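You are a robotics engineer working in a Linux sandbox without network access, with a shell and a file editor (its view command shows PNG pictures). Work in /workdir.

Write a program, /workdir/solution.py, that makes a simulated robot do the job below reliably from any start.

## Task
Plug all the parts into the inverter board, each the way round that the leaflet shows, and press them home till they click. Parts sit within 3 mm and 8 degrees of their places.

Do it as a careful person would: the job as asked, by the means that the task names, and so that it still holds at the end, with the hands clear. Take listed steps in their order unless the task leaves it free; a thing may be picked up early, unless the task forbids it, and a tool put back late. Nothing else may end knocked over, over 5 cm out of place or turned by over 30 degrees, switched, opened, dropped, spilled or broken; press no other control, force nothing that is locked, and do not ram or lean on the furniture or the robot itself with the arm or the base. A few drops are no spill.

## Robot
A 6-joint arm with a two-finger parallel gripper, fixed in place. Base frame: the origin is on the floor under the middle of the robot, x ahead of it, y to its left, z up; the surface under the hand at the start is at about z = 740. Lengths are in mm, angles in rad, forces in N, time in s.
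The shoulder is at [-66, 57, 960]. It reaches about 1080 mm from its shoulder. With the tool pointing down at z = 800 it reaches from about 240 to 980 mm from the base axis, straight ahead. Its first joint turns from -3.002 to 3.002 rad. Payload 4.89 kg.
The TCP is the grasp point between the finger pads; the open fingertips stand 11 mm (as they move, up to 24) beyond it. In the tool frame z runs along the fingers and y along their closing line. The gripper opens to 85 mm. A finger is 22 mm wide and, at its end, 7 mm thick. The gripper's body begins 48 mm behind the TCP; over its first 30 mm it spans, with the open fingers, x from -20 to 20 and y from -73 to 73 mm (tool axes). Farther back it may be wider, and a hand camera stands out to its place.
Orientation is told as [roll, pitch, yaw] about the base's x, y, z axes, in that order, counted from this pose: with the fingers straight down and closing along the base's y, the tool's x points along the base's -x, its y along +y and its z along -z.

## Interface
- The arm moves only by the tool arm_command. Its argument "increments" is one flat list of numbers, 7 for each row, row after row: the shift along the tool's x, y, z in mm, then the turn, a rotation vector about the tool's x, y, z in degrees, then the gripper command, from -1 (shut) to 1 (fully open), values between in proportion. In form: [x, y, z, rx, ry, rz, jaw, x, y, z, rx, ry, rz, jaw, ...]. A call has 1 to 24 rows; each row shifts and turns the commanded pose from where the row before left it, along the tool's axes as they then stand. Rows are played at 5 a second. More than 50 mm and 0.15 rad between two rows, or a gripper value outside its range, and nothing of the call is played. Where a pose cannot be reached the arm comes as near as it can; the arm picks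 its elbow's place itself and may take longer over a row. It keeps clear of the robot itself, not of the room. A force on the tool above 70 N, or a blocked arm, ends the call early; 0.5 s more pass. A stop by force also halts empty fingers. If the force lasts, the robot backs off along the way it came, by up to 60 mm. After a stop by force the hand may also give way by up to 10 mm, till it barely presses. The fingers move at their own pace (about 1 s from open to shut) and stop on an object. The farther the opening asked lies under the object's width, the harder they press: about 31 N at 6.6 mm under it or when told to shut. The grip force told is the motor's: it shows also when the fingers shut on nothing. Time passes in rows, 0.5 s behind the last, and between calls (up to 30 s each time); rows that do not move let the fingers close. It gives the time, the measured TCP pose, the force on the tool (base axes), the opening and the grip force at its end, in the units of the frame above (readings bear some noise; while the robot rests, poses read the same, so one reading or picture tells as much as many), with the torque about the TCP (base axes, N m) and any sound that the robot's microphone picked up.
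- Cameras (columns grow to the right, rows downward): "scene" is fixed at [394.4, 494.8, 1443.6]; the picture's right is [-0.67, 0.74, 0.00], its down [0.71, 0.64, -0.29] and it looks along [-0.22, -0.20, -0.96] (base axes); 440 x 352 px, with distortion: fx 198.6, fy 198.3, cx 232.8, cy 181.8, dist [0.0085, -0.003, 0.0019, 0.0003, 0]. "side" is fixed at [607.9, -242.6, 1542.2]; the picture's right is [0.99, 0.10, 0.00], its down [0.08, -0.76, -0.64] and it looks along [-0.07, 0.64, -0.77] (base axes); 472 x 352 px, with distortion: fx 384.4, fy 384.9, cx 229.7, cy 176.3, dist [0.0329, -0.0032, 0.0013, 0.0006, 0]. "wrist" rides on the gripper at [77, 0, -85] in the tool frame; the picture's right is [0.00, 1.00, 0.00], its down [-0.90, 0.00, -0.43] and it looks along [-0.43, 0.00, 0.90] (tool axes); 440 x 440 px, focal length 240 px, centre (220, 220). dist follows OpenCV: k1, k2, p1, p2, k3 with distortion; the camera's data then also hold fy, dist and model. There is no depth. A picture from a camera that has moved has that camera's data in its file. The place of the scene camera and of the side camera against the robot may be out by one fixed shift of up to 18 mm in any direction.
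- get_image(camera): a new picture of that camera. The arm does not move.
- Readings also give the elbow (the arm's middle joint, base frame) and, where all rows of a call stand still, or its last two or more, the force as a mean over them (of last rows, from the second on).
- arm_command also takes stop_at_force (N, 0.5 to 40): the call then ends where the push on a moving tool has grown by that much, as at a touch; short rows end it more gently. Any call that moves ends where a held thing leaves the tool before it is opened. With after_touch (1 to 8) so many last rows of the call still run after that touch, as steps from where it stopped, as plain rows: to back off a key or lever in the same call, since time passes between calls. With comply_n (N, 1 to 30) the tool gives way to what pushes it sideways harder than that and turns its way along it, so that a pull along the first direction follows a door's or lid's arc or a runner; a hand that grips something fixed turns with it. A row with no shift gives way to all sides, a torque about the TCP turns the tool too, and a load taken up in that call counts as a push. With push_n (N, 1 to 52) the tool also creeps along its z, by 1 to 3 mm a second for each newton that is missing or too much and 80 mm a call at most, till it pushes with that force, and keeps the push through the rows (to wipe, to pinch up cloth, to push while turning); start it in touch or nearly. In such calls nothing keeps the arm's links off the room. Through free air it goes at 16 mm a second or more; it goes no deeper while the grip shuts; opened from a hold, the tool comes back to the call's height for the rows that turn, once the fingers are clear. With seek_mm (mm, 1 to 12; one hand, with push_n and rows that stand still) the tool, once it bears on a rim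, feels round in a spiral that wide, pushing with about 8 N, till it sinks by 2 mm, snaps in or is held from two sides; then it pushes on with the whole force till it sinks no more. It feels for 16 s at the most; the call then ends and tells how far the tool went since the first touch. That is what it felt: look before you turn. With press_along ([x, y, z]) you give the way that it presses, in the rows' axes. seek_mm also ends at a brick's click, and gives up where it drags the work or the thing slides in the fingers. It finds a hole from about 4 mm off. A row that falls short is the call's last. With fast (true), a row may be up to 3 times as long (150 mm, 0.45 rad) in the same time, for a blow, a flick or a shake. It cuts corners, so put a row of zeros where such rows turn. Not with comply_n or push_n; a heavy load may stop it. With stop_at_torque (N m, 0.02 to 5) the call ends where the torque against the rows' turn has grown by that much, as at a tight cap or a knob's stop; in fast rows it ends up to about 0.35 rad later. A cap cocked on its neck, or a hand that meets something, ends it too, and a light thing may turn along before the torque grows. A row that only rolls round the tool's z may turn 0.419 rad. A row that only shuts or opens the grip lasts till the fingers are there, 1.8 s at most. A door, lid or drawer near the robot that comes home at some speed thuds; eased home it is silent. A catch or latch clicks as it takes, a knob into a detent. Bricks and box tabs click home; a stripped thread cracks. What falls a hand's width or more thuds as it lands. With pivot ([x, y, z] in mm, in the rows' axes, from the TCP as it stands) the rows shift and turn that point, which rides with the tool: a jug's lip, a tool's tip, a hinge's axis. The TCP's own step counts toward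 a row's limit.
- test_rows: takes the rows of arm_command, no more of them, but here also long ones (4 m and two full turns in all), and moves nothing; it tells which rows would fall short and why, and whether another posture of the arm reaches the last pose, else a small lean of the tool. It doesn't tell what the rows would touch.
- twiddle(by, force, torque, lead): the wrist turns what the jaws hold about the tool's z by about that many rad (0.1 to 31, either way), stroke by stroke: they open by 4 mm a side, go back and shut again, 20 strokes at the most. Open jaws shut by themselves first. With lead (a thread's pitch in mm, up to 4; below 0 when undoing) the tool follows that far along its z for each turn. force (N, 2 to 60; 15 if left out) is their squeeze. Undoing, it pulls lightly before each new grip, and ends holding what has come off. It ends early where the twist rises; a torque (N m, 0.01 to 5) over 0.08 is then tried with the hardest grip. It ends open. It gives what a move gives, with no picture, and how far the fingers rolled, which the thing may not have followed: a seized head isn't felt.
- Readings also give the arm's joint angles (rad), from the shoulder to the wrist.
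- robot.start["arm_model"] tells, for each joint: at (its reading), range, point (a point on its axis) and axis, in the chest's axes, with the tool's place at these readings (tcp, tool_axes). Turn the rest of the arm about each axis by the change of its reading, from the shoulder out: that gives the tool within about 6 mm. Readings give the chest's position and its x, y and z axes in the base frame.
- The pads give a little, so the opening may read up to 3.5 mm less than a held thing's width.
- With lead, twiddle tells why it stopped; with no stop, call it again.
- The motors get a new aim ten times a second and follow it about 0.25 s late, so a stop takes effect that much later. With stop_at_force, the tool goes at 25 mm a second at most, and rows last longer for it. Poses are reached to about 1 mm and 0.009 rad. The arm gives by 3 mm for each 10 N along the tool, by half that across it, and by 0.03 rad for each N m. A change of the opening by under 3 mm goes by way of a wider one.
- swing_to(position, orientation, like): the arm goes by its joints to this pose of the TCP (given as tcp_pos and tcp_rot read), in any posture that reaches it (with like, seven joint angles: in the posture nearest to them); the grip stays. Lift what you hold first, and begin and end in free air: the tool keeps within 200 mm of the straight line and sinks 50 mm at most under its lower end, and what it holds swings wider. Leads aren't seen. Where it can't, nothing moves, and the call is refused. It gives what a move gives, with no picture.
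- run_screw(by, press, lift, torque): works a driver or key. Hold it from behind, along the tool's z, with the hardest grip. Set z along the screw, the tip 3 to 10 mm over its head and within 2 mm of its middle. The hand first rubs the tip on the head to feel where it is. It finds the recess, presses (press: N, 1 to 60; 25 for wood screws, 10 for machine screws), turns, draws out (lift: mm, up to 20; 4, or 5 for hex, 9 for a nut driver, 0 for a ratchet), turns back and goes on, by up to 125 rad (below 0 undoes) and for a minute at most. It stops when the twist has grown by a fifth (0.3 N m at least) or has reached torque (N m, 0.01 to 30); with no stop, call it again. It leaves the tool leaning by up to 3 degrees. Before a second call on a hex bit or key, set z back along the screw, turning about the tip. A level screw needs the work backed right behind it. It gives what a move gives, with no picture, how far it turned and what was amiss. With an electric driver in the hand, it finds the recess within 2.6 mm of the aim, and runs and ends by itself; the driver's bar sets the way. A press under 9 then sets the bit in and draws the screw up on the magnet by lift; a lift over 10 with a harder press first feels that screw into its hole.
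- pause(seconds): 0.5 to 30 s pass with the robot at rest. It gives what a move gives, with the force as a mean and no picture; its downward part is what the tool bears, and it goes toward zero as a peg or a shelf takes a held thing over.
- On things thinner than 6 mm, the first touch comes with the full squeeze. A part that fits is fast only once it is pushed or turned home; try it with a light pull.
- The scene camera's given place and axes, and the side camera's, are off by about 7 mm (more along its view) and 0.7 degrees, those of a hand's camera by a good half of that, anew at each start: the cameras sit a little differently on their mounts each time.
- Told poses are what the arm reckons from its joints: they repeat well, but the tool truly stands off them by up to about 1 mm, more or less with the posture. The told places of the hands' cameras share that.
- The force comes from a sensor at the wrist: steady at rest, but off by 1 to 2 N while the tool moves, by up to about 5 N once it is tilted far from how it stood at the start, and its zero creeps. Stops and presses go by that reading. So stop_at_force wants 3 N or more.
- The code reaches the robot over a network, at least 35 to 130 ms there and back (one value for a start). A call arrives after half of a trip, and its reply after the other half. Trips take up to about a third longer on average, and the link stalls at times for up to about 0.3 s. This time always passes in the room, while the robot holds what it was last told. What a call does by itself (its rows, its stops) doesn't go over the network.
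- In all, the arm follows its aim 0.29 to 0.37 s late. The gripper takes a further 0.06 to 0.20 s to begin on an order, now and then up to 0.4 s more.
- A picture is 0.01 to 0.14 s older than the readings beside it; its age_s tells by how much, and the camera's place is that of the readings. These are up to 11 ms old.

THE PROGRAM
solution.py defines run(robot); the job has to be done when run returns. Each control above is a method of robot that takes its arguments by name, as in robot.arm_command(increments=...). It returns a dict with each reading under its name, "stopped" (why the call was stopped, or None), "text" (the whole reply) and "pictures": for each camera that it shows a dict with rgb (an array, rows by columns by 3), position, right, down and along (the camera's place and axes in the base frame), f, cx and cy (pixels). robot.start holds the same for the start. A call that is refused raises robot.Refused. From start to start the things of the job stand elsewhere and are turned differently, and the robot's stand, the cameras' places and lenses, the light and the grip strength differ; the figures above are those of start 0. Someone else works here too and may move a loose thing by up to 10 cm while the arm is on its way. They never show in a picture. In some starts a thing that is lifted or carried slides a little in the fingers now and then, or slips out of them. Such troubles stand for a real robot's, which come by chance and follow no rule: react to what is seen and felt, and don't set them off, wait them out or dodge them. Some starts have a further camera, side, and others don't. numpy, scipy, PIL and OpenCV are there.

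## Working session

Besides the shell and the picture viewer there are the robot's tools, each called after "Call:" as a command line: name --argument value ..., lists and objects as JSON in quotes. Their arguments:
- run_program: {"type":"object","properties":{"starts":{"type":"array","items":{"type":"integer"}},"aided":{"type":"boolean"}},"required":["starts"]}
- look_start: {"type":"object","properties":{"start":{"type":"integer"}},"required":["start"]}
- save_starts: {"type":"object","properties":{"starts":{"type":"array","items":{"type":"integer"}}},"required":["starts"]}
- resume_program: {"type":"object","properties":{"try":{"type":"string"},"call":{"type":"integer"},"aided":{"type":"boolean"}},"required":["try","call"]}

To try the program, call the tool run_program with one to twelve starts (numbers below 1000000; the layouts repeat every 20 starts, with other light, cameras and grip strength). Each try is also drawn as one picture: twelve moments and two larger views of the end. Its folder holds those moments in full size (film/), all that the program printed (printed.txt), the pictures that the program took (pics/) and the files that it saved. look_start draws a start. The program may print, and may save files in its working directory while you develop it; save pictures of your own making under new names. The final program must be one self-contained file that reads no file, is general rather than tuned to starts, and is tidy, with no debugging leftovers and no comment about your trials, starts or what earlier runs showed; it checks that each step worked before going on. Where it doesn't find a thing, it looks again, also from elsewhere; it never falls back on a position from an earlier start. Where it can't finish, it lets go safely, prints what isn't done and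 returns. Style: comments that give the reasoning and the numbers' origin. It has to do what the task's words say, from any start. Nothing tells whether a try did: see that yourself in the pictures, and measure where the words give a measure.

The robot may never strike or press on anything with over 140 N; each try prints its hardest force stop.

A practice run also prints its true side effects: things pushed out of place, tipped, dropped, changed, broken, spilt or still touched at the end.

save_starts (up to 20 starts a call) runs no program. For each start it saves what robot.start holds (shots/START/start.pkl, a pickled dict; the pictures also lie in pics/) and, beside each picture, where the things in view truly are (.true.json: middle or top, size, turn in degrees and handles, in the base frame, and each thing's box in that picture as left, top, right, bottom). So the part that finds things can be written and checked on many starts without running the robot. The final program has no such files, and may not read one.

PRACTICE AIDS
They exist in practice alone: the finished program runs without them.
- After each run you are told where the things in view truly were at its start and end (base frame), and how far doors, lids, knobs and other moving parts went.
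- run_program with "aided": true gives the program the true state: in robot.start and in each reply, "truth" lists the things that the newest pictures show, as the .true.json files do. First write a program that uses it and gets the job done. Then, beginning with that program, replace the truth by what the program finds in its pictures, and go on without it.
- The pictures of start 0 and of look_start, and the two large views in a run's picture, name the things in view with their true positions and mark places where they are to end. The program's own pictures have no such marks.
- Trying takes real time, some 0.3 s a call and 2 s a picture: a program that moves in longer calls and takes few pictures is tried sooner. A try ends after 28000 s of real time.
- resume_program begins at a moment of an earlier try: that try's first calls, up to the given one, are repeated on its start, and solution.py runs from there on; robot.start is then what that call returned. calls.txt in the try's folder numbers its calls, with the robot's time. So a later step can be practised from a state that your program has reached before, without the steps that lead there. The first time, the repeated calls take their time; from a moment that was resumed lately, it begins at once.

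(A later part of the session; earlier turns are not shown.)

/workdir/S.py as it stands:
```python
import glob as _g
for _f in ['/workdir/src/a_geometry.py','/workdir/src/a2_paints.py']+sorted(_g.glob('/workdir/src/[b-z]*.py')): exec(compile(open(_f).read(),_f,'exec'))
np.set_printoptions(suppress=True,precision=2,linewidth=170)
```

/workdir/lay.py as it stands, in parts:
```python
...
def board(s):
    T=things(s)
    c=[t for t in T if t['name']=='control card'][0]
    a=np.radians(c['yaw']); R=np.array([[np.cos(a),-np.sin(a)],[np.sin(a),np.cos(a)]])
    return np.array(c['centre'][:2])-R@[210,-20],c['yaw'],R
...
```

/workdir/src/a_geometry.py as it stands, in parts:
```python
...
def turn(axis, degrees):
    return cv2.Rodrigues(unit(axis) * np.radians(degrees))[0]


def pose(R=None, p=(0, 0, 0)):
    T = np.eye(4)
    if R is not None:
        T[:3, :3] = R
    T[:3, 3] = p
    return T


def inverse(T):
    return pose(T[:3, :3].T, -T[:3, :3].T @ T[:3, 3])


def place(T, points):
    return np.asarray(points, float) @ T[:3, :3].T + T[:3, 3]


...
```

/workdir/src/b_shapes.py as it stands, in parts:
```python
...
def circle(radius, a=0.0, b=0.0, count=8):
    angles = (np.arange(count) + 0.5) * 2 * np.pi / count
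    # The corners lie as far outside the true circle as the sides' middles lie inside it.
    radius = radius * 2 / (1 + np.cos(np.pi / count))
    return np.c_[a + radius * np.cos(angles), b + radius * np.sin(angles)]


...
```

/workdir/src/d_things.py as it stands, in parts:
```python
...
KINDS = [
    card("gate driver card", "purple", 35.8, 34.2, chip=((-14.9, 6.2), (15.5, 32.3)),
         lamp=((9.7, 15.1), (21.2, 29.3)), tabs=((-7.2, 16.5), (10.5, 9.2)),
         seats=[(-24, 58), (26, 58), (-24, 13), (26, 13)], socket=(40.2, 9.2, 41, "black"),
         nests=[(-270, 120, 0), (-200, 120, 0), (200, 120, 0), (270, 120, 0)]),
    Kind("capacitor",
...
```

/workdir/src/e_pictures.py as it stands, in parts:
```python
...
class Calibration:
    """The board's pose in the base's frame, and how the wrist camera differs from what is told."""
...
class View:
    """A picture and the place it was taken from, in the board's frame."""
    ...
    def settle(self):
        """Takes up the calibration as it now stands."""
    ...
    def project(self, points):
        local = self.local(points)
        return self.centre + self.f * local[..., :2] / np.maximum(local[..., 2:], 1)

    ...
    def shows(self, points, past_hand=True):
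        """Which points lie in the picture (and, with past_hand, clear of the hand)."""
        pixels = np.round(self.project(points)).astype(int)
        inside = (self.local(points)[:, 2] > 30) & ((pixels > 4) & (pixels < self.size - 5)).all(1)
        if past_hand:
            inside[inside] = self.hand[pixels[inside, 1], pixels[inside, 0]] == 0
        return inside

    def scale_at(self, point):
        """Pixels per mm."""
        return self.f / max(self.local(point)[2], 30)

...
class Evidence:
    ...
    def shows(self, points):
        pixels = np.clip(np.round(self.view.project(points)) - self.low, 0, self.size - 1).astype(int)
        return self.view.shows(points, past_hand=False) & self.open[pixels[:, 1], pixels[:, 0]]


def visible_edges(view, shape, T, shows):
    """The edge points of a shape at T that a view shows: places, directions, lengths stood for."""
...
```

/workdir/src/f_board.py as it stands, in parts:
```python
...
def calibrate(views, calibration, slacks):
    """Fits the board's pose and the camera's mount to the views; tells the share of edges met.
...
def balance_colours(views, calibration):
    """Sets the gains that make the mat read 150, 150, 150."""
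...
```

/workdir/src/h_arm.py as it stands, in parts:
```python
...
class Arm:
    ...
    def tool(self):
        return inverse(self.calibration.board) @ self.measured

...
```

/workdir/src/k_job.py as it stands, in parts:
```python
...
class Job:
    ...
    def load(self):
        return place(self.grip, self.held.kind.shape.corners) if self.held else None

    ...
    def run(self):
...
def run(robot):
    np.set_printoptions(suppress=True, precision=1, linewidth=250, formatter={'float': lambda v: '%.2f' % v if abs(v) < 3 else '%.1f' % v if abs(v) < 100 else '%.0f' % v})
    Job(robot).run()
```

```bash
cd /workdir; cat > rp.py <<'E'
from S import *
import json,glob,pickle,dv,sys
from PIL import Image
KD={k.name:k for k in KINDS}
def pics(run):
    out={}
    for f in sorted(glob.glob(f'/workdir/runs/{run}/pics/*_wrist.png'),key=lambda f:int(f.split('/')[-1].split('_')[0])):
        d=json.load(open(f[:-4]+'.json')); d['rgb']=np.array(Image.open(f).convert('RGB')); out[int(f.split('/')[-1].split('_')[0])]=d
    return out
def calib(run,P):
    import lay
    n=int(run.split('start')[1])%20; o,y,_=lay.board(n); c=Calibration(); c.board=pose(turn(Z,y),(*o,747))
    V=[View(P[k],85,c) for k in list(P)[1:13]]
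    calibrate(V[:1],c,[20,6,3,0]); m=calibrate(V[:6],c,[10,5,2,0,0,0]); [v.settle() for v in V]; balance_colours(V,c); return c
def crop(v,point,placed=(),half=45,size=260,gamma=0.6):
    px=v.project(np.array(point,float)); r=half*v.scale_at(np.array(point,float)); s=size/(2*r)
    M=np.array([[s,0,size/2-s*px[0]],[0,s,size/2-s*px[1]]]); im=cv2.warpAffine(v.rgb,M,(size,size),flags=cv2.INTER_CUBIC)
    im=(255*np.clip(im*v.calibration.gain/255,0,1)**gamma).astype(np.uint8).copy()
    for (sh,T),col in zip(placed,[(0,255,255),(255,0,0),(255,255,0)]*9):
        p,_,_=visible_edges(v,sh,T,lambda q:v.shows(q,False))
        for q in v.project(p)@M[:,:2].T+M[:,2]: cv2.circle(im,(int(q[0]*8),int(q[1]*8)),6,col,-1,cv2.LINE_AA,3)
    return im
def sheet(tiles,n,name='a'):
    tiles=list(tiles)
    while len(tiles)%n: tiles.append(tiles[0]*0)
    cv2.imwrite(f'/workdir/v/{name}.png',np.vstack([np.hstack(tiles[i:i+n]) for i in range(0,len(tiles),n)])[...,::-1])
E
python3 - <<'E'
from rp import *
P=pics('012_start1'); c=calib('012_start1',P); print(c.gain)
ks=list(P)[13:42]; T=[]
for k in ks:
    v=View(P[k],85,c); print(k,v.tool[:3,3].round(),end='; ')
for k in ks[0:1]+ks[8:19]:
    im=(255*np.clip(P[k]['rgb']*c.gain/255,0,1)**0.6).astype(np.uint8)[:330,55:385].copy(); cv2.putText(im,str(k),(4,16),0,0.6,(255,0,0),2); T.append(im)
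sheet(T,4)
E
```

```text
[0.89 0.88 0.92]
38 [261.  43. 108.]; 42 [235.  37. 190.]; 45 [ 80. 161. 192.]; 47 [259. 144. 176.]; 49 [347.  -6. 184.]; 52 [238. 118. 144.]; 56 [348. -13. 192.]; 58 [ 385. -126.  212.]; 61 [ 478. -281.  153.]; 63 [ 349. -264.  206.]; 65 [ 78.  17. 193.]; 68 [ -8. 184. 172.]; 70 [138.  73. 203.]; 72 [-122.   75.   88.]; 75 [-250.  110.   94.]; 77 [-189.   73.  108.]; 80 [-101.  112.  110.]; 82 [-169.  137.   93.]; 85 [-305.  107.  116.]; 90 [-194.  114.   83.]; 97 [-17.  53. 137.]; 99 [-20.  53. 100.]; 110 [-55.  42. 133.]; 112 [ 83.  45. 112.]; 114 [-47.  91. 111.]; 120 [ -3.  64. 118.]; 124 [-36. 114. 149.]; 128 [-70.  89. 108.]; 130 [ 59.  53. 148.]; 
```

View /workdir/v/a.png

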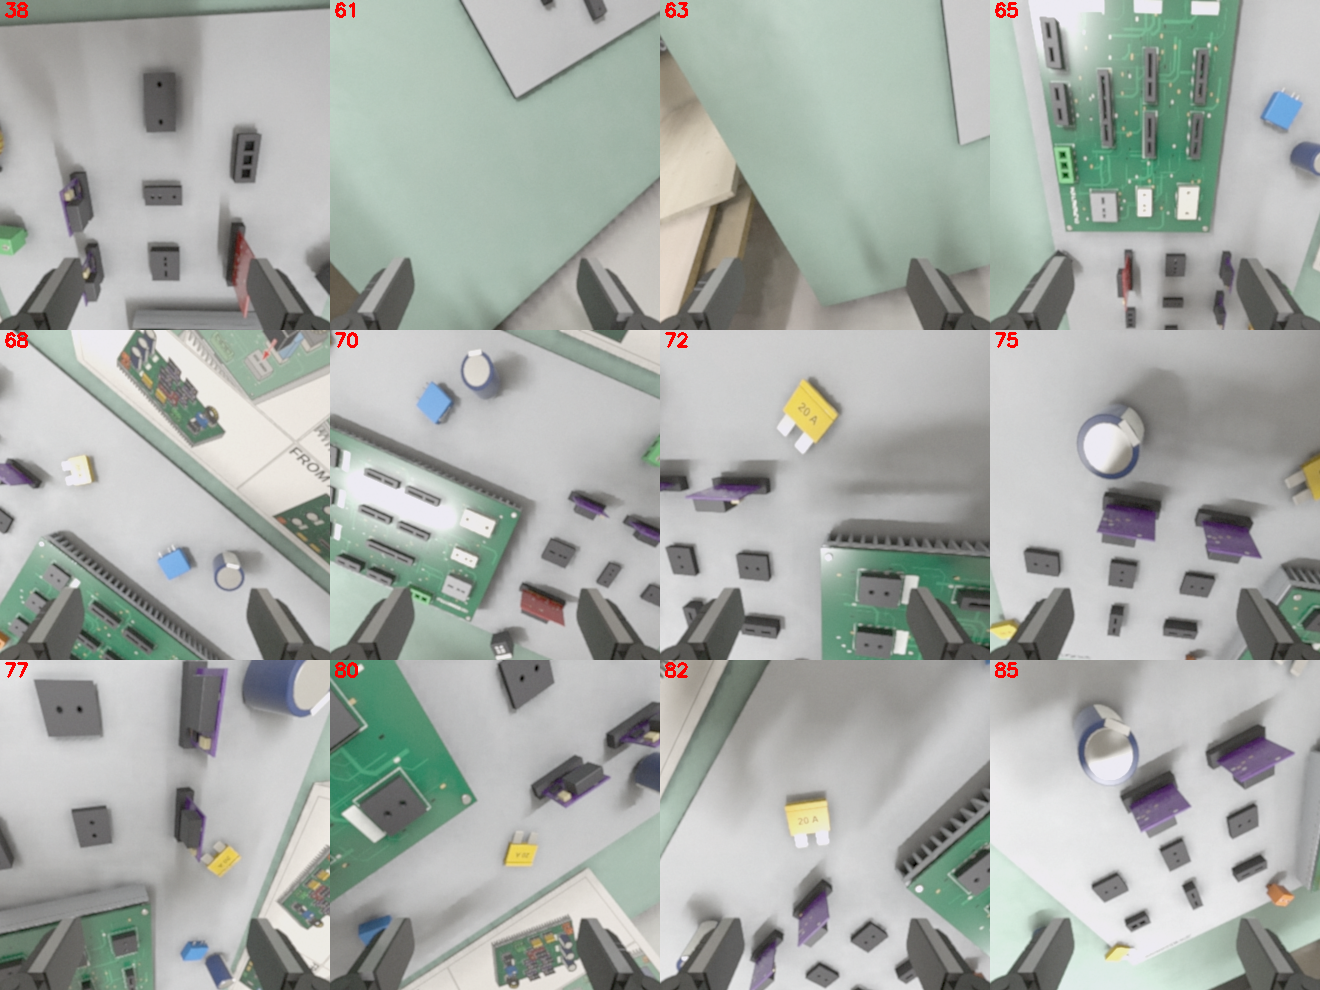

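```bash
cd /workdir; python3 - <<'E'
from rp import *
T=[]
for run in ('012_start1','012_start0'):
    P=pics(run); c=calib(run,P); k0=KINDS[0]; n=0
    for k in P:
        v=View(P[k],11,c); t=v.tool[:3,3]
        if min(np.linalg.norm((t-s[:3,3])[:2]) for s in k0.seats)<14 and 85<t[2]<145 and v.tool[2,2]<-0.96 and abs(v.tool[1,1])>0.995 and n<6:
            n+=1; im=crop(v,place(v.tool,(0,0,22)),half=42,size=330); cv2.putText(im,str(k),(4,16),0,0.6,(255,0,0),2); T.append(im)
sheet(T,4)
E
```

```text
(no output)
```

View /workdir/v/a.png

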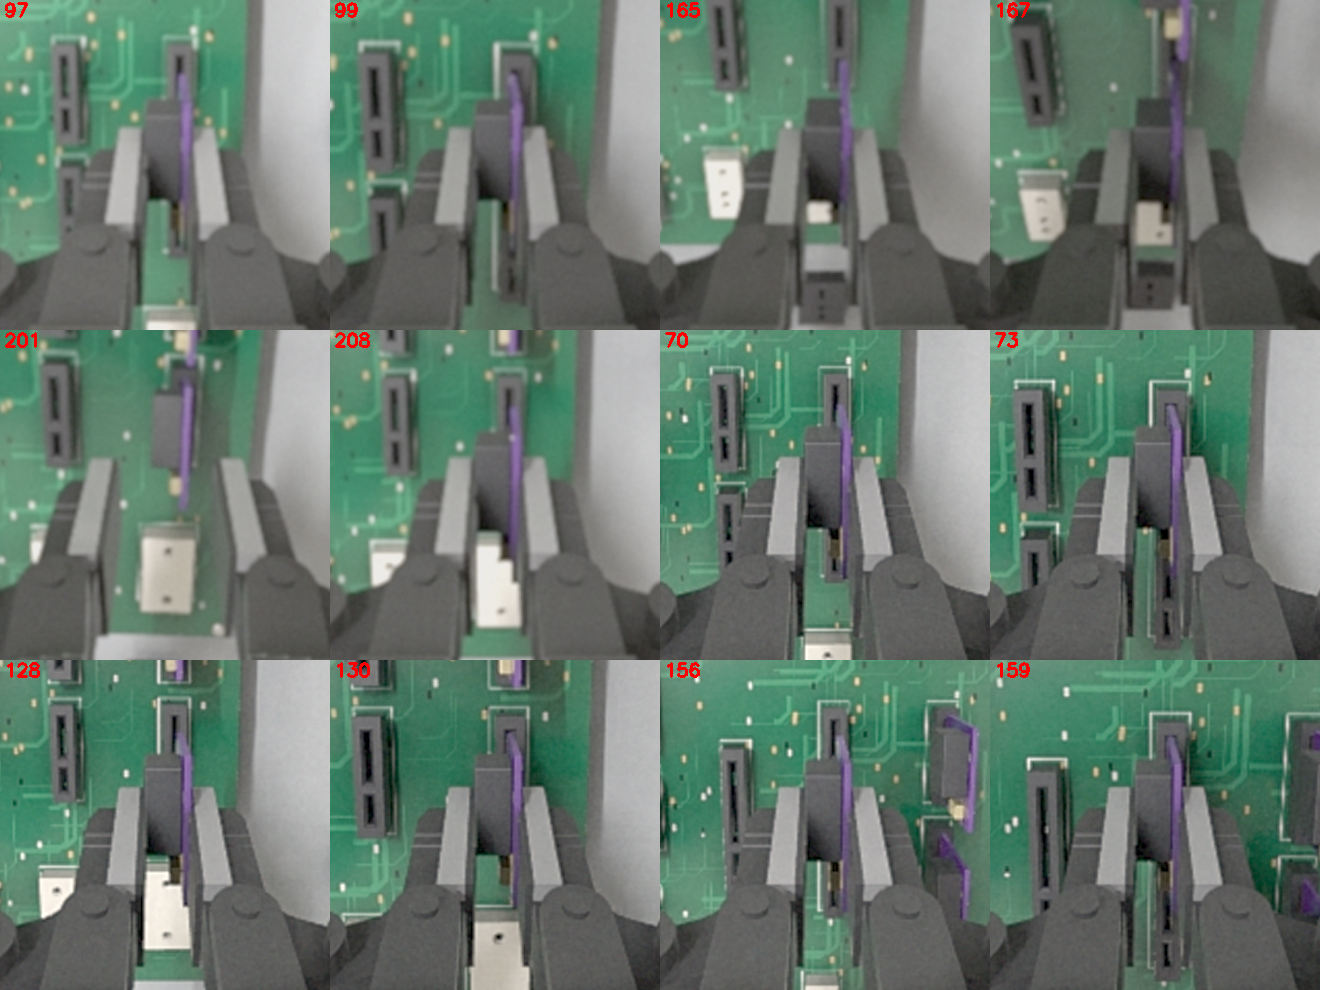

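```bash
cd /workdir; sed -n 150,434p runs/012_start1/printed.txt | grep -v "fit [12] \|held\|lined\|before\|found\|gone\|denied\|width\|at part" | cut -c1-170 | head -90; python3 - <<'E'
from rp import *
run='012_start1'; P=pics(run); c=calib(run,P); p=place(inverse(c.board),(386,455,760)); print(p); T=[]
for k in list(P)[::-1]:
    v=View(P[k],85,c)
    if v.shows(p[None])[0] and np.linalg.norm(v.eye-p)<230 and len(T)<8: im=crop(v,p,half=40,size=260,gamma=0.8); cv2.putText(im,str(k),(4,16),0,0.6,(255,0,0),2); T.append(im)
sheet(T,4)
E
```

```text
  touched early 24.085289943286412
  touched early 24.01100588539891
  touched early 23.86088451313821
gate driver card: the arm did not get there (it fell short); looking again.
gate driver card 624
gate driver card: there is nowhere to look from; looking again.
gate driver card 658
gate driver card: the gate driver card is not where it was; looking again.
gate driver card 740
gate driver card: there is nowhere to look from; looking again.
gate driver card 748
gate driver card: the gate driver card is not where it was; looking again.
gate driver card 784
gate driver card: the gate driver card is not where it was; looking again.
gate driver card 811
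gate driver card: the gate driver card is not where it was; looking again.
gate driver card 899
gate driver card: the gate driver card is not where it was; looking again.
gate driver card 927
  fit 3 [-25.0 9.5 53.7] [-0.00 0.01 1.00] dbt,lead,str [0.23 29.3 1.53]
gate driver card: the gate driver card is not where it was; looking again.
gate driver card 965
gate driver card: the gate driver card is not where it was; looking again.
capacitor 984
  fit 3 [45.3 188 21.4] [-0.00 0.01 1.00] dbt,lead,str [0.50 36.9 1.79]
  fit 4 [45.7 188 21.9] [0.01 0.00 1.00] dbt,lead,str [0.20 666 1.95]
  plan seat [-94.0 -36.0 38.0] 4.3 30.0 [6.0 6.0] lean [15.0 15.0]
  last look [0.46 0.29 0.15 0.33 0.29 0.18] [0.67 0.86 0.44]
  pushed 19.0 True [0.35 0.50 -0.81 -0.02 0.26 -0.31] [-0.71 -0.71 0.20]
capacitor 1099
capacitor: there is nowhere to look from; looking again.
capacitor 1112
  fit 3 [-284 168 22.0] [0.01 -0.00 1.00] dbt,lead,str [0.25 1049 2.07]
  plan seat [-94.0 58.0 38.0] 4.3 30.0 [6.0 6.0] lean [15.0 15.0]
  last look [-0.86 -0.48 0.19 0.11 -0.37 0.08] [0.72 0.93 0.50]
capacitor 1206
  fit 3 [-195 217 14.0] [-0.17 0.99 0.01] dbt,lead,str [0.34 659 2.19]
  plan nest [-200 50.0 6.6] 13.3 30.0 [6.0 6.0] lean [30.0 60.0]
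  last look [0.40 -0.56 0.11 -0.10 0.10 -0.10] [0.85 0.87 0.53]
  pushed 5.0 False [0.36 0.37 -0.69 0.13 0.25 0.16] [-0.42 0.28 1.90]
capacitor 1276
  fit 3 [-192 13.7 21.1] [0.22 -0.90 0.39] dbt,lead,str [0.19 857 2.31]
capacitor: the green terminal block beside it is not where it was; looking again.
capacitor 1286
  fit 3 [-191 13.4 19.5] [0.23 -0.89 0.40] dbt,lead,str [0.27 1616 2.12]
  plan seat [-94.0 58.0 38.0] 5.1 30.0 [6.0 6.0] lean [36.0 30.0]
  last look [-0.43 -0.28 -0.18 0.36 0.25 0.90] [0.71 0.85 0.45]
  pushed 19.0 True [0.35 1.03 -0.58 0.85 -0.05 0.18] [-0.57 0.85 1.80]
capacitor 1354
  fit 3 [-432 24.9 14.8] [0.01 -0.01 1.00] dbt,lead,str [0.19 1243 2.03]
  plan seat [-94.0 11.0 38.0] 4.3 30.0 [6.0 6.0] lean [14.0 15.0]
  last look [0.88 0.46 0.15 0.37 -0.49 -0.13] [0.74 0.66 0.44]
  pushed 19.0 False [1.11 1.62 0.39 0.69 -0.14 0.08] [-0.50 -0.92 0.50]
capacitor 1402
  fit 3 [-98.4 14.1 59.1] [0.01 0.34 0.94] dbt,lead,str [0.21 1748 1.77]
  plan seat [-94.0 11.0 38.0] 4.3 30.0 [6.0 6.0] lean [5.0 15.0]
  last look [0.21 -0.35 0.10 0.68 -0.15 -0.11] [0.77 0.85 0.10]
  pushed 19.0 False [0.20 1.29 1.64 -0.03 -0.11 -0.16] [-0.57 -0.85 -0.00]
capacitor 1444
  fit 3 [-93.1 8.7 59.5] [0.00 -0.35 0.94] dbt,lead,str [0.17 2481 1.89]
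  plan seat [-94.0 11.0 38.0] 4.3 30.0 [6.0 6.0] lean [5.0 15.0]
  last look [-0.11 1.37 -0.31 -0.27 -0.12 0.21] [0.71 0.82 0.06]
  pushed 19.0 False [0.72 0.71 1.34 0.33 -0.08 -0.01] [0.21 -0.64 2.30]
capacitor 1486
  fit 3 [-93.4 10.4 59.0] [0.01 0.34 0.94] dbt,lead,str [0.19 2179 1.81]
  plan seat [-94.0 11.0 38.0] 4.3 30.0 [6.0 6.0] lean [5.0 15.0]
  last look [0.09 -0.55 0.46 0.11 0.34 0.14] [0.85 0.78 0.03]
  pushed 19.0 False [1.15 -0.28 5.2 -0.18 -0.33 -0.21] [-0.00 -0.42 -0.00]
  pushed 19.0 False [0.35 0.08 5.1 0.31 0.02 -0.01] [-0.42 -0.57 -0.00]
tcp_pos: [630.8, 408.8, 825.1]
tcp_rot: [0.019, 0.353, 0.79]
ft_force: [-1.5, -0.7, 1.5]
mean force: [-1.47, -1.13, 6.65]
torque: [0.07, -0.22, 0.04]
grasp_force: 32.4
joint angles: [0.463, 0.852, 0.0, 1.126, 1.635, 1.665, -0.309]
elbow: [343.0, 149.1, 1239.8]
joints allow a turn about the tool's z of: [3.316, -2.618]
the tool went since the first touch: [2.8, 2.2, -4 True [0.99 3.7 0.58 0.36 -0.47 0.74] [-0.57 -1.56 1.50]
current sensor 1548
  fit 3 [-1.35 152 6.3] [-0.00 1.00 0.02] dbt,lead,str [0.28 57.8 2.32]
  fit 4 [-1.57 152 6.4] [0.00 1.00 0.00] dbt,lead,str [0.20 130 2.31]
  plan floor [-230 -85.4 6.7] 15.9 29.8 [6.0 6.0] lean [0.00 0.00]
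  last look [0.20 0.60 0.19 0.09 0.68 0.21] [0.75 0.88 0.67]
current sensor 1604
  fit 3 [-230 -75.5 6.7] [-0.01 1.00 -0.01] dbt,lead,str [0.19 76.6 2.33]
  fit 4 [-230 -75.6 6.8] [-0.01 1.00 -0.01] dbt,lead,str [0.17 134 2.31]
  plan seat [95.0 8.0 39.0] 8.9 29.8 [6.0 6.0] lean [61.0 30.0]
  last look [-0.44 -0.26 0.13 0.65 -0.02 0.38] [0.76 0.92 0.73]
  pushed 19.0 False [0.01 -0.28 6.9 -0.21 -0.28 -0.05] [-0.35 -1.63 -0.20]
[-300.07 -123.34   14.59]
```

View /workdir/v/a.png

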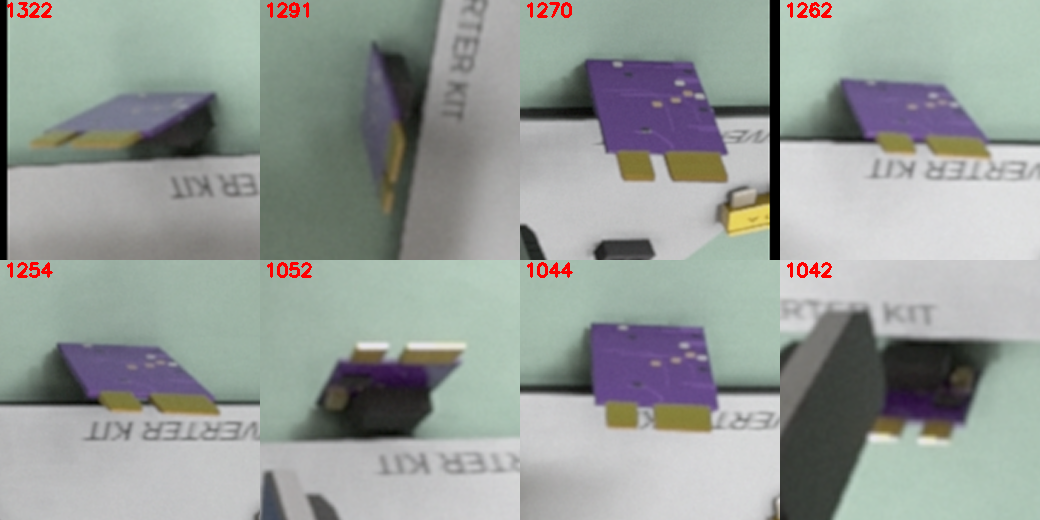

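```bash
cd /workdir && wc -l src/* && cat build.py
```

```text
    42 src/a2_paints.py
    82 src/a_geometry.py
   225 src/b_shapes.py
    51 src/c_kinematics.py
   210 src/d_things.py
   242 src/e_pictures.py
   140 src/f_board.py
   222 src/g_parts.py
   106 src/h_arm.py
   157 src/i_room.py
   199 src/j_grasps.py
   439 src/k_job.py
  2115 total
import glob,sys
src=''.join(open(f).read() for f in ['src/a_geometry.py','src/a2_paints.py']+[f for f in sorted(glob.glob('src/[b-z]*.py'))])
extra=''.join(open(f).read() for f in sys.argv[1:])
open('solution.py','w').write(src+extra)
```

```bash
cd /workdir && cat src/a_geometry.py src/a2_paints.py src/b_shapes.py src/c_kinematics.py
```

```text
import functools
import itertools
import math

import cv2
import numpy as np
from scipy.spatial import KDTree
from scipy.spatial.transform import Rotation

# ======================================================================================
# Poses: 4 x 4 matrices, lengths in mm
# ======================================================================================

X, Y, Z = np.eye(3)
TOOL_DOWN = np.diag([-1.0, 1.0, -1.0])  # the tool's axes at roll = pitch = yaw = 0


def log(*args):
    print(*args)


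def unit(v):
    v = np.asarray(v, float)
    return v / np.maximum(np.linalg.norm(v, axis=-1, keepdims=True), 1e-12)


def turn(axis, degrees):
    return cv2.Rodrigues(unit(axis) * np.radians(degrees))[0]


def pose(R=None, p=(0, 0, 0)):
    T = np.eye(4)
    if R is not None:
        T[:3, :3] = R
    T[:3, 3] = p
    return T


def inverse(T):
    return pose(T[:3, :3].T, -T[:3, :3].T @ T[:3, 3])


def place(T, points):
    return np.asarray(points, float) @ T[:3, :3].T + T[:3, 3]


def shifted(T, by):
    return pose(T[:3, :3], T[:3, 3] + by)


def rotvec(R):
    return Rotation.from_matrix(R).as_rotvec()


def twisted(T, twist, about):
    """T shifted by twist[:3] and turned by the rotation vector twist[3:] about a point."""
    R = cv2.Rodrigues(np.array(twist[3:6], float))[0]
    return pose(R, about - R @ about + twist[:3]) @ T


def twist_between(A, B, point=(0, 0, 0)):
    """Shift of a point that rides on A, and the rotation vector, which take A to B."""
    return np.r_[place(B, point) - place(A, point), rotvec(B[:3, :3] @ A[:3, :3].T)]


def apart(A, B, point=(0, 0, 0)):
    """How far two poses differ: mm at the given point, and degrees."""
    twist = twist_between(A, B, point)
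    return np.linalg.norm(twist[:3]), np.degrees(np.linalg.norm(twist[3:]))


def between(A, B, share, point=(0, 0, 0)):
    return twisted(A, share * twist_between(A, B, point), place(A, point))


def heading(v):
    return np.degrees(np.arctan2(v[1], v[0]))


def level(degrees):
    return np.array([np.cos(np.radians(degrees)), np.sin(np.radians(degrees)), 0.0])


# ======================================================================================
# Paints
# ======================================================================================

# Hue and its leeway (degrees), range of saturation and range of brightness of each paint, as
# measured in pictures that are balanced so that the grey mat reads 150, 150, 150.
PAINTS = {
    "mat": (0, 180, (0, 0.04), (70, 225)),
    "table": (141, 10, (0.1, 0.18), (75, 230)),
    "pcb": (141, 9, (0.15, 0.7), (45, 170)),
    "black": (0, 180, (0, 0.1), (0, 90)),
    "grey": (0, 180, (0, 0.08), (25, 190)),
    "white": (0, 180, (0, 0.13), (90, 500)),
    "metal": (0, 180, (0, 0.2), (65, 500)),
    "navy": (-137, 20, (0.13, 0.6), (22, 170)),
    "blue": (-144, 5, (0.38, 0.72), (55, 270)),
    "yellow": (50, 7, (0.42, 0.85), (90, 330)),
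    "copper": (38, 9, (0.45, 0.85), (45, 200)),
    "orange": (22, 4, (0.43, 0.8), (65, 320)),
    "green": (123, 5, (0.29, 0.62), (40, 220)),
    "purple": (-88, 11, (0.18, 0.75), (28, 140)),
    "red": (0, 6, (0.32, 0.95), (30, 150)),
}
# "any" is for print, holes and other patches that are of no one colour.
PAINT = {name: index for index, name in enumerate([*PAINTS, "any"])}


def likeness_to_paints(rgb):
    """For each paint, how well each pixel fits it, from 0 to 1. Grain is about 2.5 levels."""
    red, green, blue = cv2.split(rgb)
    value = np.maximum(np.maximum(red, green), blue)
    chroma, hue = cv2.cartToPolar(red - (green + blue) / 2, 0.866 * (green - blue), angleInDegrees=True)
    maps = np.zeros((len(PAINT), *value.shape), np.float32)
    for index, (middle, leeway, saturation, brightness) in enumerate(PAINTS.values()):
        off_hue = np.maximum(np.abs((hue - middle + 180) % 360 - 180) - leeway, 0) * (np.pi / 180)
        off_chroma = chroma - np.clip(chroma, saturation[0] * value, saturation[1] * value)
        off_value = value - np.clip(value, *brightness)
        maps[index] = np.exp(-0.5 * ((off_hue * chroma / (2 + 0.05 * chroma)) ** 2 +
                                     (off_chroma / (1.5 + 0.025 * value)) ** 2 +
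                                     (off_value / (3 + 0.1 * value)) ** 2))
    return maps

# ======================================================================================
# Shapes: every thing is a set of boxes and cylinders with flat marks on them
# ======================================================================================

# Axes in which a prism's outline is drawn, for each direction in which it is drawn out.
PRISM_AXES = {"z": np.array([X, Y, Z]), "y": np.array([X, Z, Y]), "x": np.array([Y, Z, X])}
CUBE = np.array(list(itertools.product((-1.0, 1.0), repeat=3)))


def ball_of_directions(count):
    """Directions spread evenly, on a golden spiral."""
    z = 1 - 2 * (np.arange(count) + 0.5) / count
    around = np.arange(count) * np.pi * (3 - np.sqrt(5))
    return np.c_[np.sqrt(1 - z * z) * np.cos(around), np.sqrt(1 - z * z) * np.sin(around), z]


DIRECTIONS = ball_of_directions(200)


class Prism:
    """A convex outline drawn out from lo to hi along an axis.

    bevel is the radius of its rounded edges; a smooth prism stands for a cylinder. With facing
    (+1 or -1) it is only a mark on a face that looks that way along the axis. sides gives each
    side a paint of its own. A prism that is not crisp shows no edges worth looking for.
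    """

    def __init__(self, outline, lo, hi, paint, axis="z", bevel=0.0, smooth=False, facing=0,
                 sides=None, crisp=True):
        self.outline, self.lo, self.hi = np.array(outline, float), lo, hi  # anticlockwise
        self.axes, self.bevel, self.smooth = PRISM_AXES[axis], bevel, smooth
        self.facing, self.crisp = facing, crisp
        self.paint, self.side_paints = paint, sides or [paint] * len(self.outline)
        self.steps = np.roll(self.outline, -1, 0) - self.outline
        self.outward = unit(self.steps[:, ::-1] * [1, -1])
        self.corners = np.r_[self.lift(self.outline, lo), self.lift(self.outline, hi)]
        self.normals = np.r_[self.lift(self.outward, 0), [-self.axes[2], self.axes[2]]]
        self.offsets = np.r_[(self.outward * self.outline).sum(1), -lo, hi]

    def lift(self, flat, height):
        return np.c_[flat, np.broadcast_to(height, len(flat))] @ self.axes

    def block(self):
        """Middle, axes, half sizes and radius of the outline's corners, as one row."""
        low, high = np.r_[self.outline.min(0), self.lo], np.r_[self.outline.max(0), self.hi]
        half = (high - low) / 2
        return np.r_[(low + half) @ self.axes, self.axes.ravel(), half, half[:2].min() * self.smooth]

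    def edges(self, spacing):
        """Rows of: point, direction, the two faces' normals, bevel, smooth, length stood for."""
        rows = []

        def add(a, b, n1, n2, smooth=False):
            length = np.linalg.norm(b - a)
            count = max(1, int(length / spacing + 0.37))
            for s in (np.arange(count) + 0.5) / count:
                rows.append(np.r_[a + s * (b - a), (b - a) / length, n1, n2, self.bevel, smooth,
                                  length / count])

        n = len(self.outline)
        low, high, up = self.corners[:n], self.corners[n:], self.axes[2]
        for i in range(n):
            j = (i + 1) % n
            if self.facing:
                add(high[i], high[j], self.facing * up, self.facing * up)
            else:
                add(low[i], low[j], self.normals[i], -up)
                add(high[i], high[j], self.normals[i], up)
                add(low[j], high[j], self.normals[i], self.normals[j],
                    self.smooth and self.side_paints[i] == self.side_paints[j])
        return np.array(rows)

    def skin(self, spacing):
        """Rows of: a point of the surface, its normal, the area that it stands for, its paint."""
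        def spread(a, b):
            count = max(1, int(abs(b - a) / spacing + 0.6))
            return a + (b - a) * (np.arange(count) + 0.5) / count

        low, high = self.outline.min(0), self.outline.max(0)
        grid = np.array(list(itertools.product(spread(low[0], high[0]), spread(low[1], high[1]))))
        grid = grid[(grid @ self.outward.T <= self.offsets[:-2] + 1e-6).all(1)]
        area = cv2.contourArea(self.outline.astype(np.float32))
        patches = [(self.lift(grid, height), sign * self.axes[2], area, self.paint)
                   for sign, height in ((-1, self.lo), (1, self.hi))
                   if self.facing in (0, sign) and len(grid)]
        if not self.facing:
            for corner, step, normal, paint in zip(self.outline, self.steps, self.normals,
                                                   self.side_paints):
                length = np.linalg.norm(step)
                s, h = np.meshgrid(spread(0, length) / length, spread(self.lo, self.hi))
                patches.append((self.lift(corner + s.reshape(-1, 1) * step, h.ravel()), normal,
                                length * (self.hi - self.lo), paint))
        return np.vstack([np.c_[points, np.tile(np.r_[normal, area / len(points), PAINT[paint]],
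                                                (len(points), 1))]
                          for points, normal, area, paint in patches])


def rectangle(a, b):
    return [(a[0], b[0]), (a[1], b[0]), (a[1], b[1]), (a[0], b[1])]


def span(width, middle=0.0):
    return middle - width / 2, middle + width / 2


def circle(radius, a=0.0, b=0.0, count=8):
    angles = (np.arange(count) + 0.5) * 2 * np.pi / count
    # The corners lie as far outside the true circle as the sides' middles lie inside it.
    radius = radius * 2 / (1 + np.cos(np.pi / count))
    return np.c_[a + radius * np.cos(angles), b + radius * np.sin(angles)]


def box(x, y, z, paint, **more):
    return Prism(rectangle(x, y), z[0], z[1], paint, **more)


def mark(outline, height, paint, axis="z", facing=1, crisp=True):
    return Prism(outline, height, height, paint, axis, facing=facing, crisp=crisp)


class Shape:
    """Prisms in one frame."""

    def __init__(self, prisms, edge_spacing=2.0):
        self.prisms, self.edge_spacing = prisms, edge_spacing
        self.solids = [p for p in prisms if not p.facing]
        self.corners = np.vstack([p.corners for p in self.solids])
        self.normals = np.vstack([p.normals for p in self.solids])
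        self.offsets = np.concatenate([p.offsets for p in self.solids])
        self.first_face = np.cumsum([0] + [len(p.offsets) for p in self.solids[:-1]])
        self.middle = (self.corners.min(0) + self.corners.max(0)) / 2
        self.radius = np.linalg.norm(self.corners - self.middle, axis=1).max()
        self.blocks = np.array([p.block() for p in self.solids])
        # The paints that each solid may show, its marks' included, as a set of bits.
        self.block_paints = np.array([
            sum(1 << PAINT[paint] for paint in {solid.paint, *solid.side_paints} | {
                m.paint for m in prisms if m.facing and
                (m.corners.mean(0) @ solid.normals.T - solid.offsets).max() < 1})
            for solid in self.solids])

    def edges(self):
        edges = np.vstack([p.edges(self.edge_spacing) for p in self.prisms if p.crisp])
        # An edge that is sunk in another prism never shows.
        return edges[self.gap(edges[:, :3] + 0.1 * (edges[:, 6:9] + edges[:, 9:12])) > -0.05]

    @functools.lru_cache(maxsize=None)
    def skin(self, spacing):
        """Rows as Prism.skin gives them, and from which of the DIRECTIONS each can be seen."""
        skins = []
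        for i, prism in enumerate(self.prisms):
            skin = prism.skin(spacing * (0.6 if prism.facing else 1))
            bare = self.gap(skin[:, :3] + 0.3 * skin[:, 3:6]) > 0
            for later in self.prisms[i + 1:]:
                if later.facing:
                    outside = (skin[:, :3] @ later.normals.T - later.offsets)[:, :-2].max(1)
                    bare &= (outside > 0) | (skin[:, 3:6] @ later.axes[2] * later.facing < 0.5)
            skins.append(skin[bare])
        skin = np.vstack(skins)
        lifted = skin[:, :3] + 0.6 * skin[:, 3:6]
        seen = [(skin[:, 3:6] @ d < 0.1) | ~self.hides(lifted, self.middle + 200 * d)
                for d in DIRECTIONS]
        return skin.astype(np.float32), np.array(seen)

    def gap(self, points):
        """Distance of points from the shape (negative inside; an underestimate off its edges)."""
        heights = points @ self.normals.T - self.offsets
        return np.maximum.reduceat(heights, self.first_face, axis=1).min(1)

    def hides(self, points, eye):
        """Which of the points the shape hides from an eye; all in the shape's frame."""
        start = (points @ self.normals.T - self.offsets).astype(np.float32)
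        rate = (self.normals @ eye - self.offsets).astype(np.float32) - start
        rate[np.abs(rate) < 1e-6] = 1e-6
        crossing = -start / rate
        enter = np.maximum.reduceat(np.where(rate < 0, crossing, 0), self.first_face, axis=1)
        leave = np.minimum.reduceat(np.where(rate > 0, crossing, 1), self.first_face, axis=1)
        return (leave > np.maximum(enter, 0) + 1e-3).any(1)


class Blocks:
    """The solids of placed shapes, [(shape, pose), ...], for distances and silhouettes."""

    def __init__(self, placed):
        rows = np.vstack([shape.blocks for shape, _ in placed])
        T = np.array([T for shape, T in placed for _ in shape.blocks])
        self.middles = np.einsum("nij,nj->ni", T[:, :3, :3], rows[:, :3]) + T[:, :3, 3]
        self.axes = rows[:, 3:12].reshape(-1, 3, 3) @ T[:, :3, :3].transpose(0, 2, 1)
        self.halves, self.rounding = rows[:, 12:15], rows[:, 15]
        self.paints = np.concatenate([shape.block_paints for shape, _ in placed])
        reach = np.einsum("ni,nij->nj", self.halves, np.abs(self.axes))
        self.low, self.high = self.middles - reach, self.middles + reach

    def gaps(self, points, radii, far):
        """Distance of each ball from the nearest solid (negative inside), far at the most."""
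        reach = np.broadcast_to(radii + far, len(points))[:, None]
        low, high = points - reach, points + reach
        near = np.flatnonzero((self.high > low.min(0)).all(1) & (self.low < high.max(0)).all(1))
        close = low[:, 2, None] < self.high[near, 2]
        for k in (0, 1):
            close &= (low[:, k, None] < self.high[near, k]) & (high[:, k, None] > self.low[near, k])
        ball, solid = np.nonzero(close)
        solid = near[solid]
        local = np.einsum("nij,nj->ni", self.axes[solid], points[ball] - self.middles[solid])
        out, rounding = np.abs(local) - self.halves[solid], self.rounding[solid]
        side = outside(out[:, 0] + rounding, out[:, 1] + rounding) - rounding
        gaps = np.full(len(points), float(far))
        np.minimum.at(gaps, ball, outside(side, out[:, 2]) + far - reach[ball, 0])
        return gaps

    def in_front(self, point, eye):
        """Which solids may stand between a point and an eye.

        A solid cannot, if both lie beyond the face that the point is farthest out of.
        """
        here = np.einsum("nij,nj->ni", self.axes, point - self.middles)
        there = np.einsum("nij,nj->ni", self.axes, eye - self.middles)
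        rows, face = np.arange(len(here)), (np.abs(here) - self.halves).argmax(1)
        return there[rows, face] * np.sign(here[rows, face]) < self.halves[rows, face]


def outside(a, b):
    """Signed distance from a corner, given the signed distances from its two sides."""
    return np.hypot(np.maximum(a, 0), np.maximum(b, 0)) + np.minimum(np.maximum(a, b), 0)

# ======================================================================================
# The arm's kinematics. Link lengths and joint ranges are those of the robot's arm model.
# ======================================================================================

SHOULDER = np.array([60.0, 0.0, 960.0])  # where the first two axes meet
UPPER_ARM, FOREARM, SIDE_OFFSET, WRIST_OFFSET, HAND = 425.0, 392.0, 134.0, 100.0, 242.0
# The ranges, less a margin; the elbow and the fifth joint also keep off their singular ends.
JOINTS_LOW = np.array([-2.9, -1.6, 0.22, -1.1, 0.35, -3.0])
JOINTS_HIGH = np.array([2.9, 1.9, 2.8, 4.7, 2.8, 3.0])


def joints_for(T):
    """Joint angles for a tool pose, elbow up and wrist as at the start; None if out of reach."""
    z = T[:3, 2]
    w = T[:3, 3] - HAND * z - SHOULDER
    far = math.hypot(w[0], w[1])
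    if far < SIDE_OFFSET + 40:
        return None
    q1 = math.atan2(w[1], w[0]) - math.asin(SIDE_OFFSET / far)
    c, s = math.cos(q1), math.sin(q1)
    out, side = z[0] * c + z[1] * s, z[1] * c - z[0] * s
    slope = math.atan2(-out, -z[2])  # of the link between the fourth and the fifth joint
    x = w[0] * c + w[1] * s - WRIST_OFFSET * math.cos(slope)
    h = w[2] + WRIST_OFFSET * math.sin(slope)
    bend = (x * x + h * h - UPPER_ARM ** 2 - FOREARM ** 2) / (2 * UPPER_ARM * FOREARM)
    if abs(bend) >= 1:
        return None
    q3 = math.acos(bend)
    q2 = math.atan2(x, h) - math.atan2(FOREARM * math.sin(q3), UPPER_ARM + FOREARM * bend)
    link = np.array([c * math.cos(slope), s * math.cos(slope), -math.sin(slope)])
    q = np.array([q1, q2, q3, q2 + q3 - slope, math.acos(max(-1.0, min(1.0, side))),
                  math.atan2(T[:3, 1] @ link, -T[:3, 0] @ link)])
    return q if (q > JOINTS_LOW).all() and (q < JOINTS_HIGH).all() else None


def chain(q):
    """The tool's pose at these joint angles, and the middles of the elbow and the three wrists."""
    out, side = level(math.degrees(q[0])), level(math.degrees(q[0]) + 90)
    elbow = SHOULDER + UPPER_ARM * (math.sin(q[1]) * out + math.cos(q[1]) * Z)
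    forearm_end = elbow + FOREARM * (math.sin(q[1] + q[2]) * out + math.cos(q[1] + q[2]) * Z)
    slope = q[1] + q[2] - q[3]
    link = math.cos(slope) * out - math.sin(slope) * Z
    ahead = -math.sin(slope) * out - math.cos(slope) * Z
    z = math.cos(q[4]) * side + math.sin(q[4]) * ahead
    across = math.cos(q[4]) * ahead - math.sin(q[4]) * side
    x = -math.cos(q[5]) * link - math.sin(q[5]) * across
    y = math.sin(q[5]) * link - math.cos(q[5]) * across
    second = forearm_end + SIDE_OFFSET * side
    third = second + WRIST_OFFSET * link
    return pose(np.array([x, y, z]).T, third + HAND * z), np.array([elbow, forearm_end, second, third])
```

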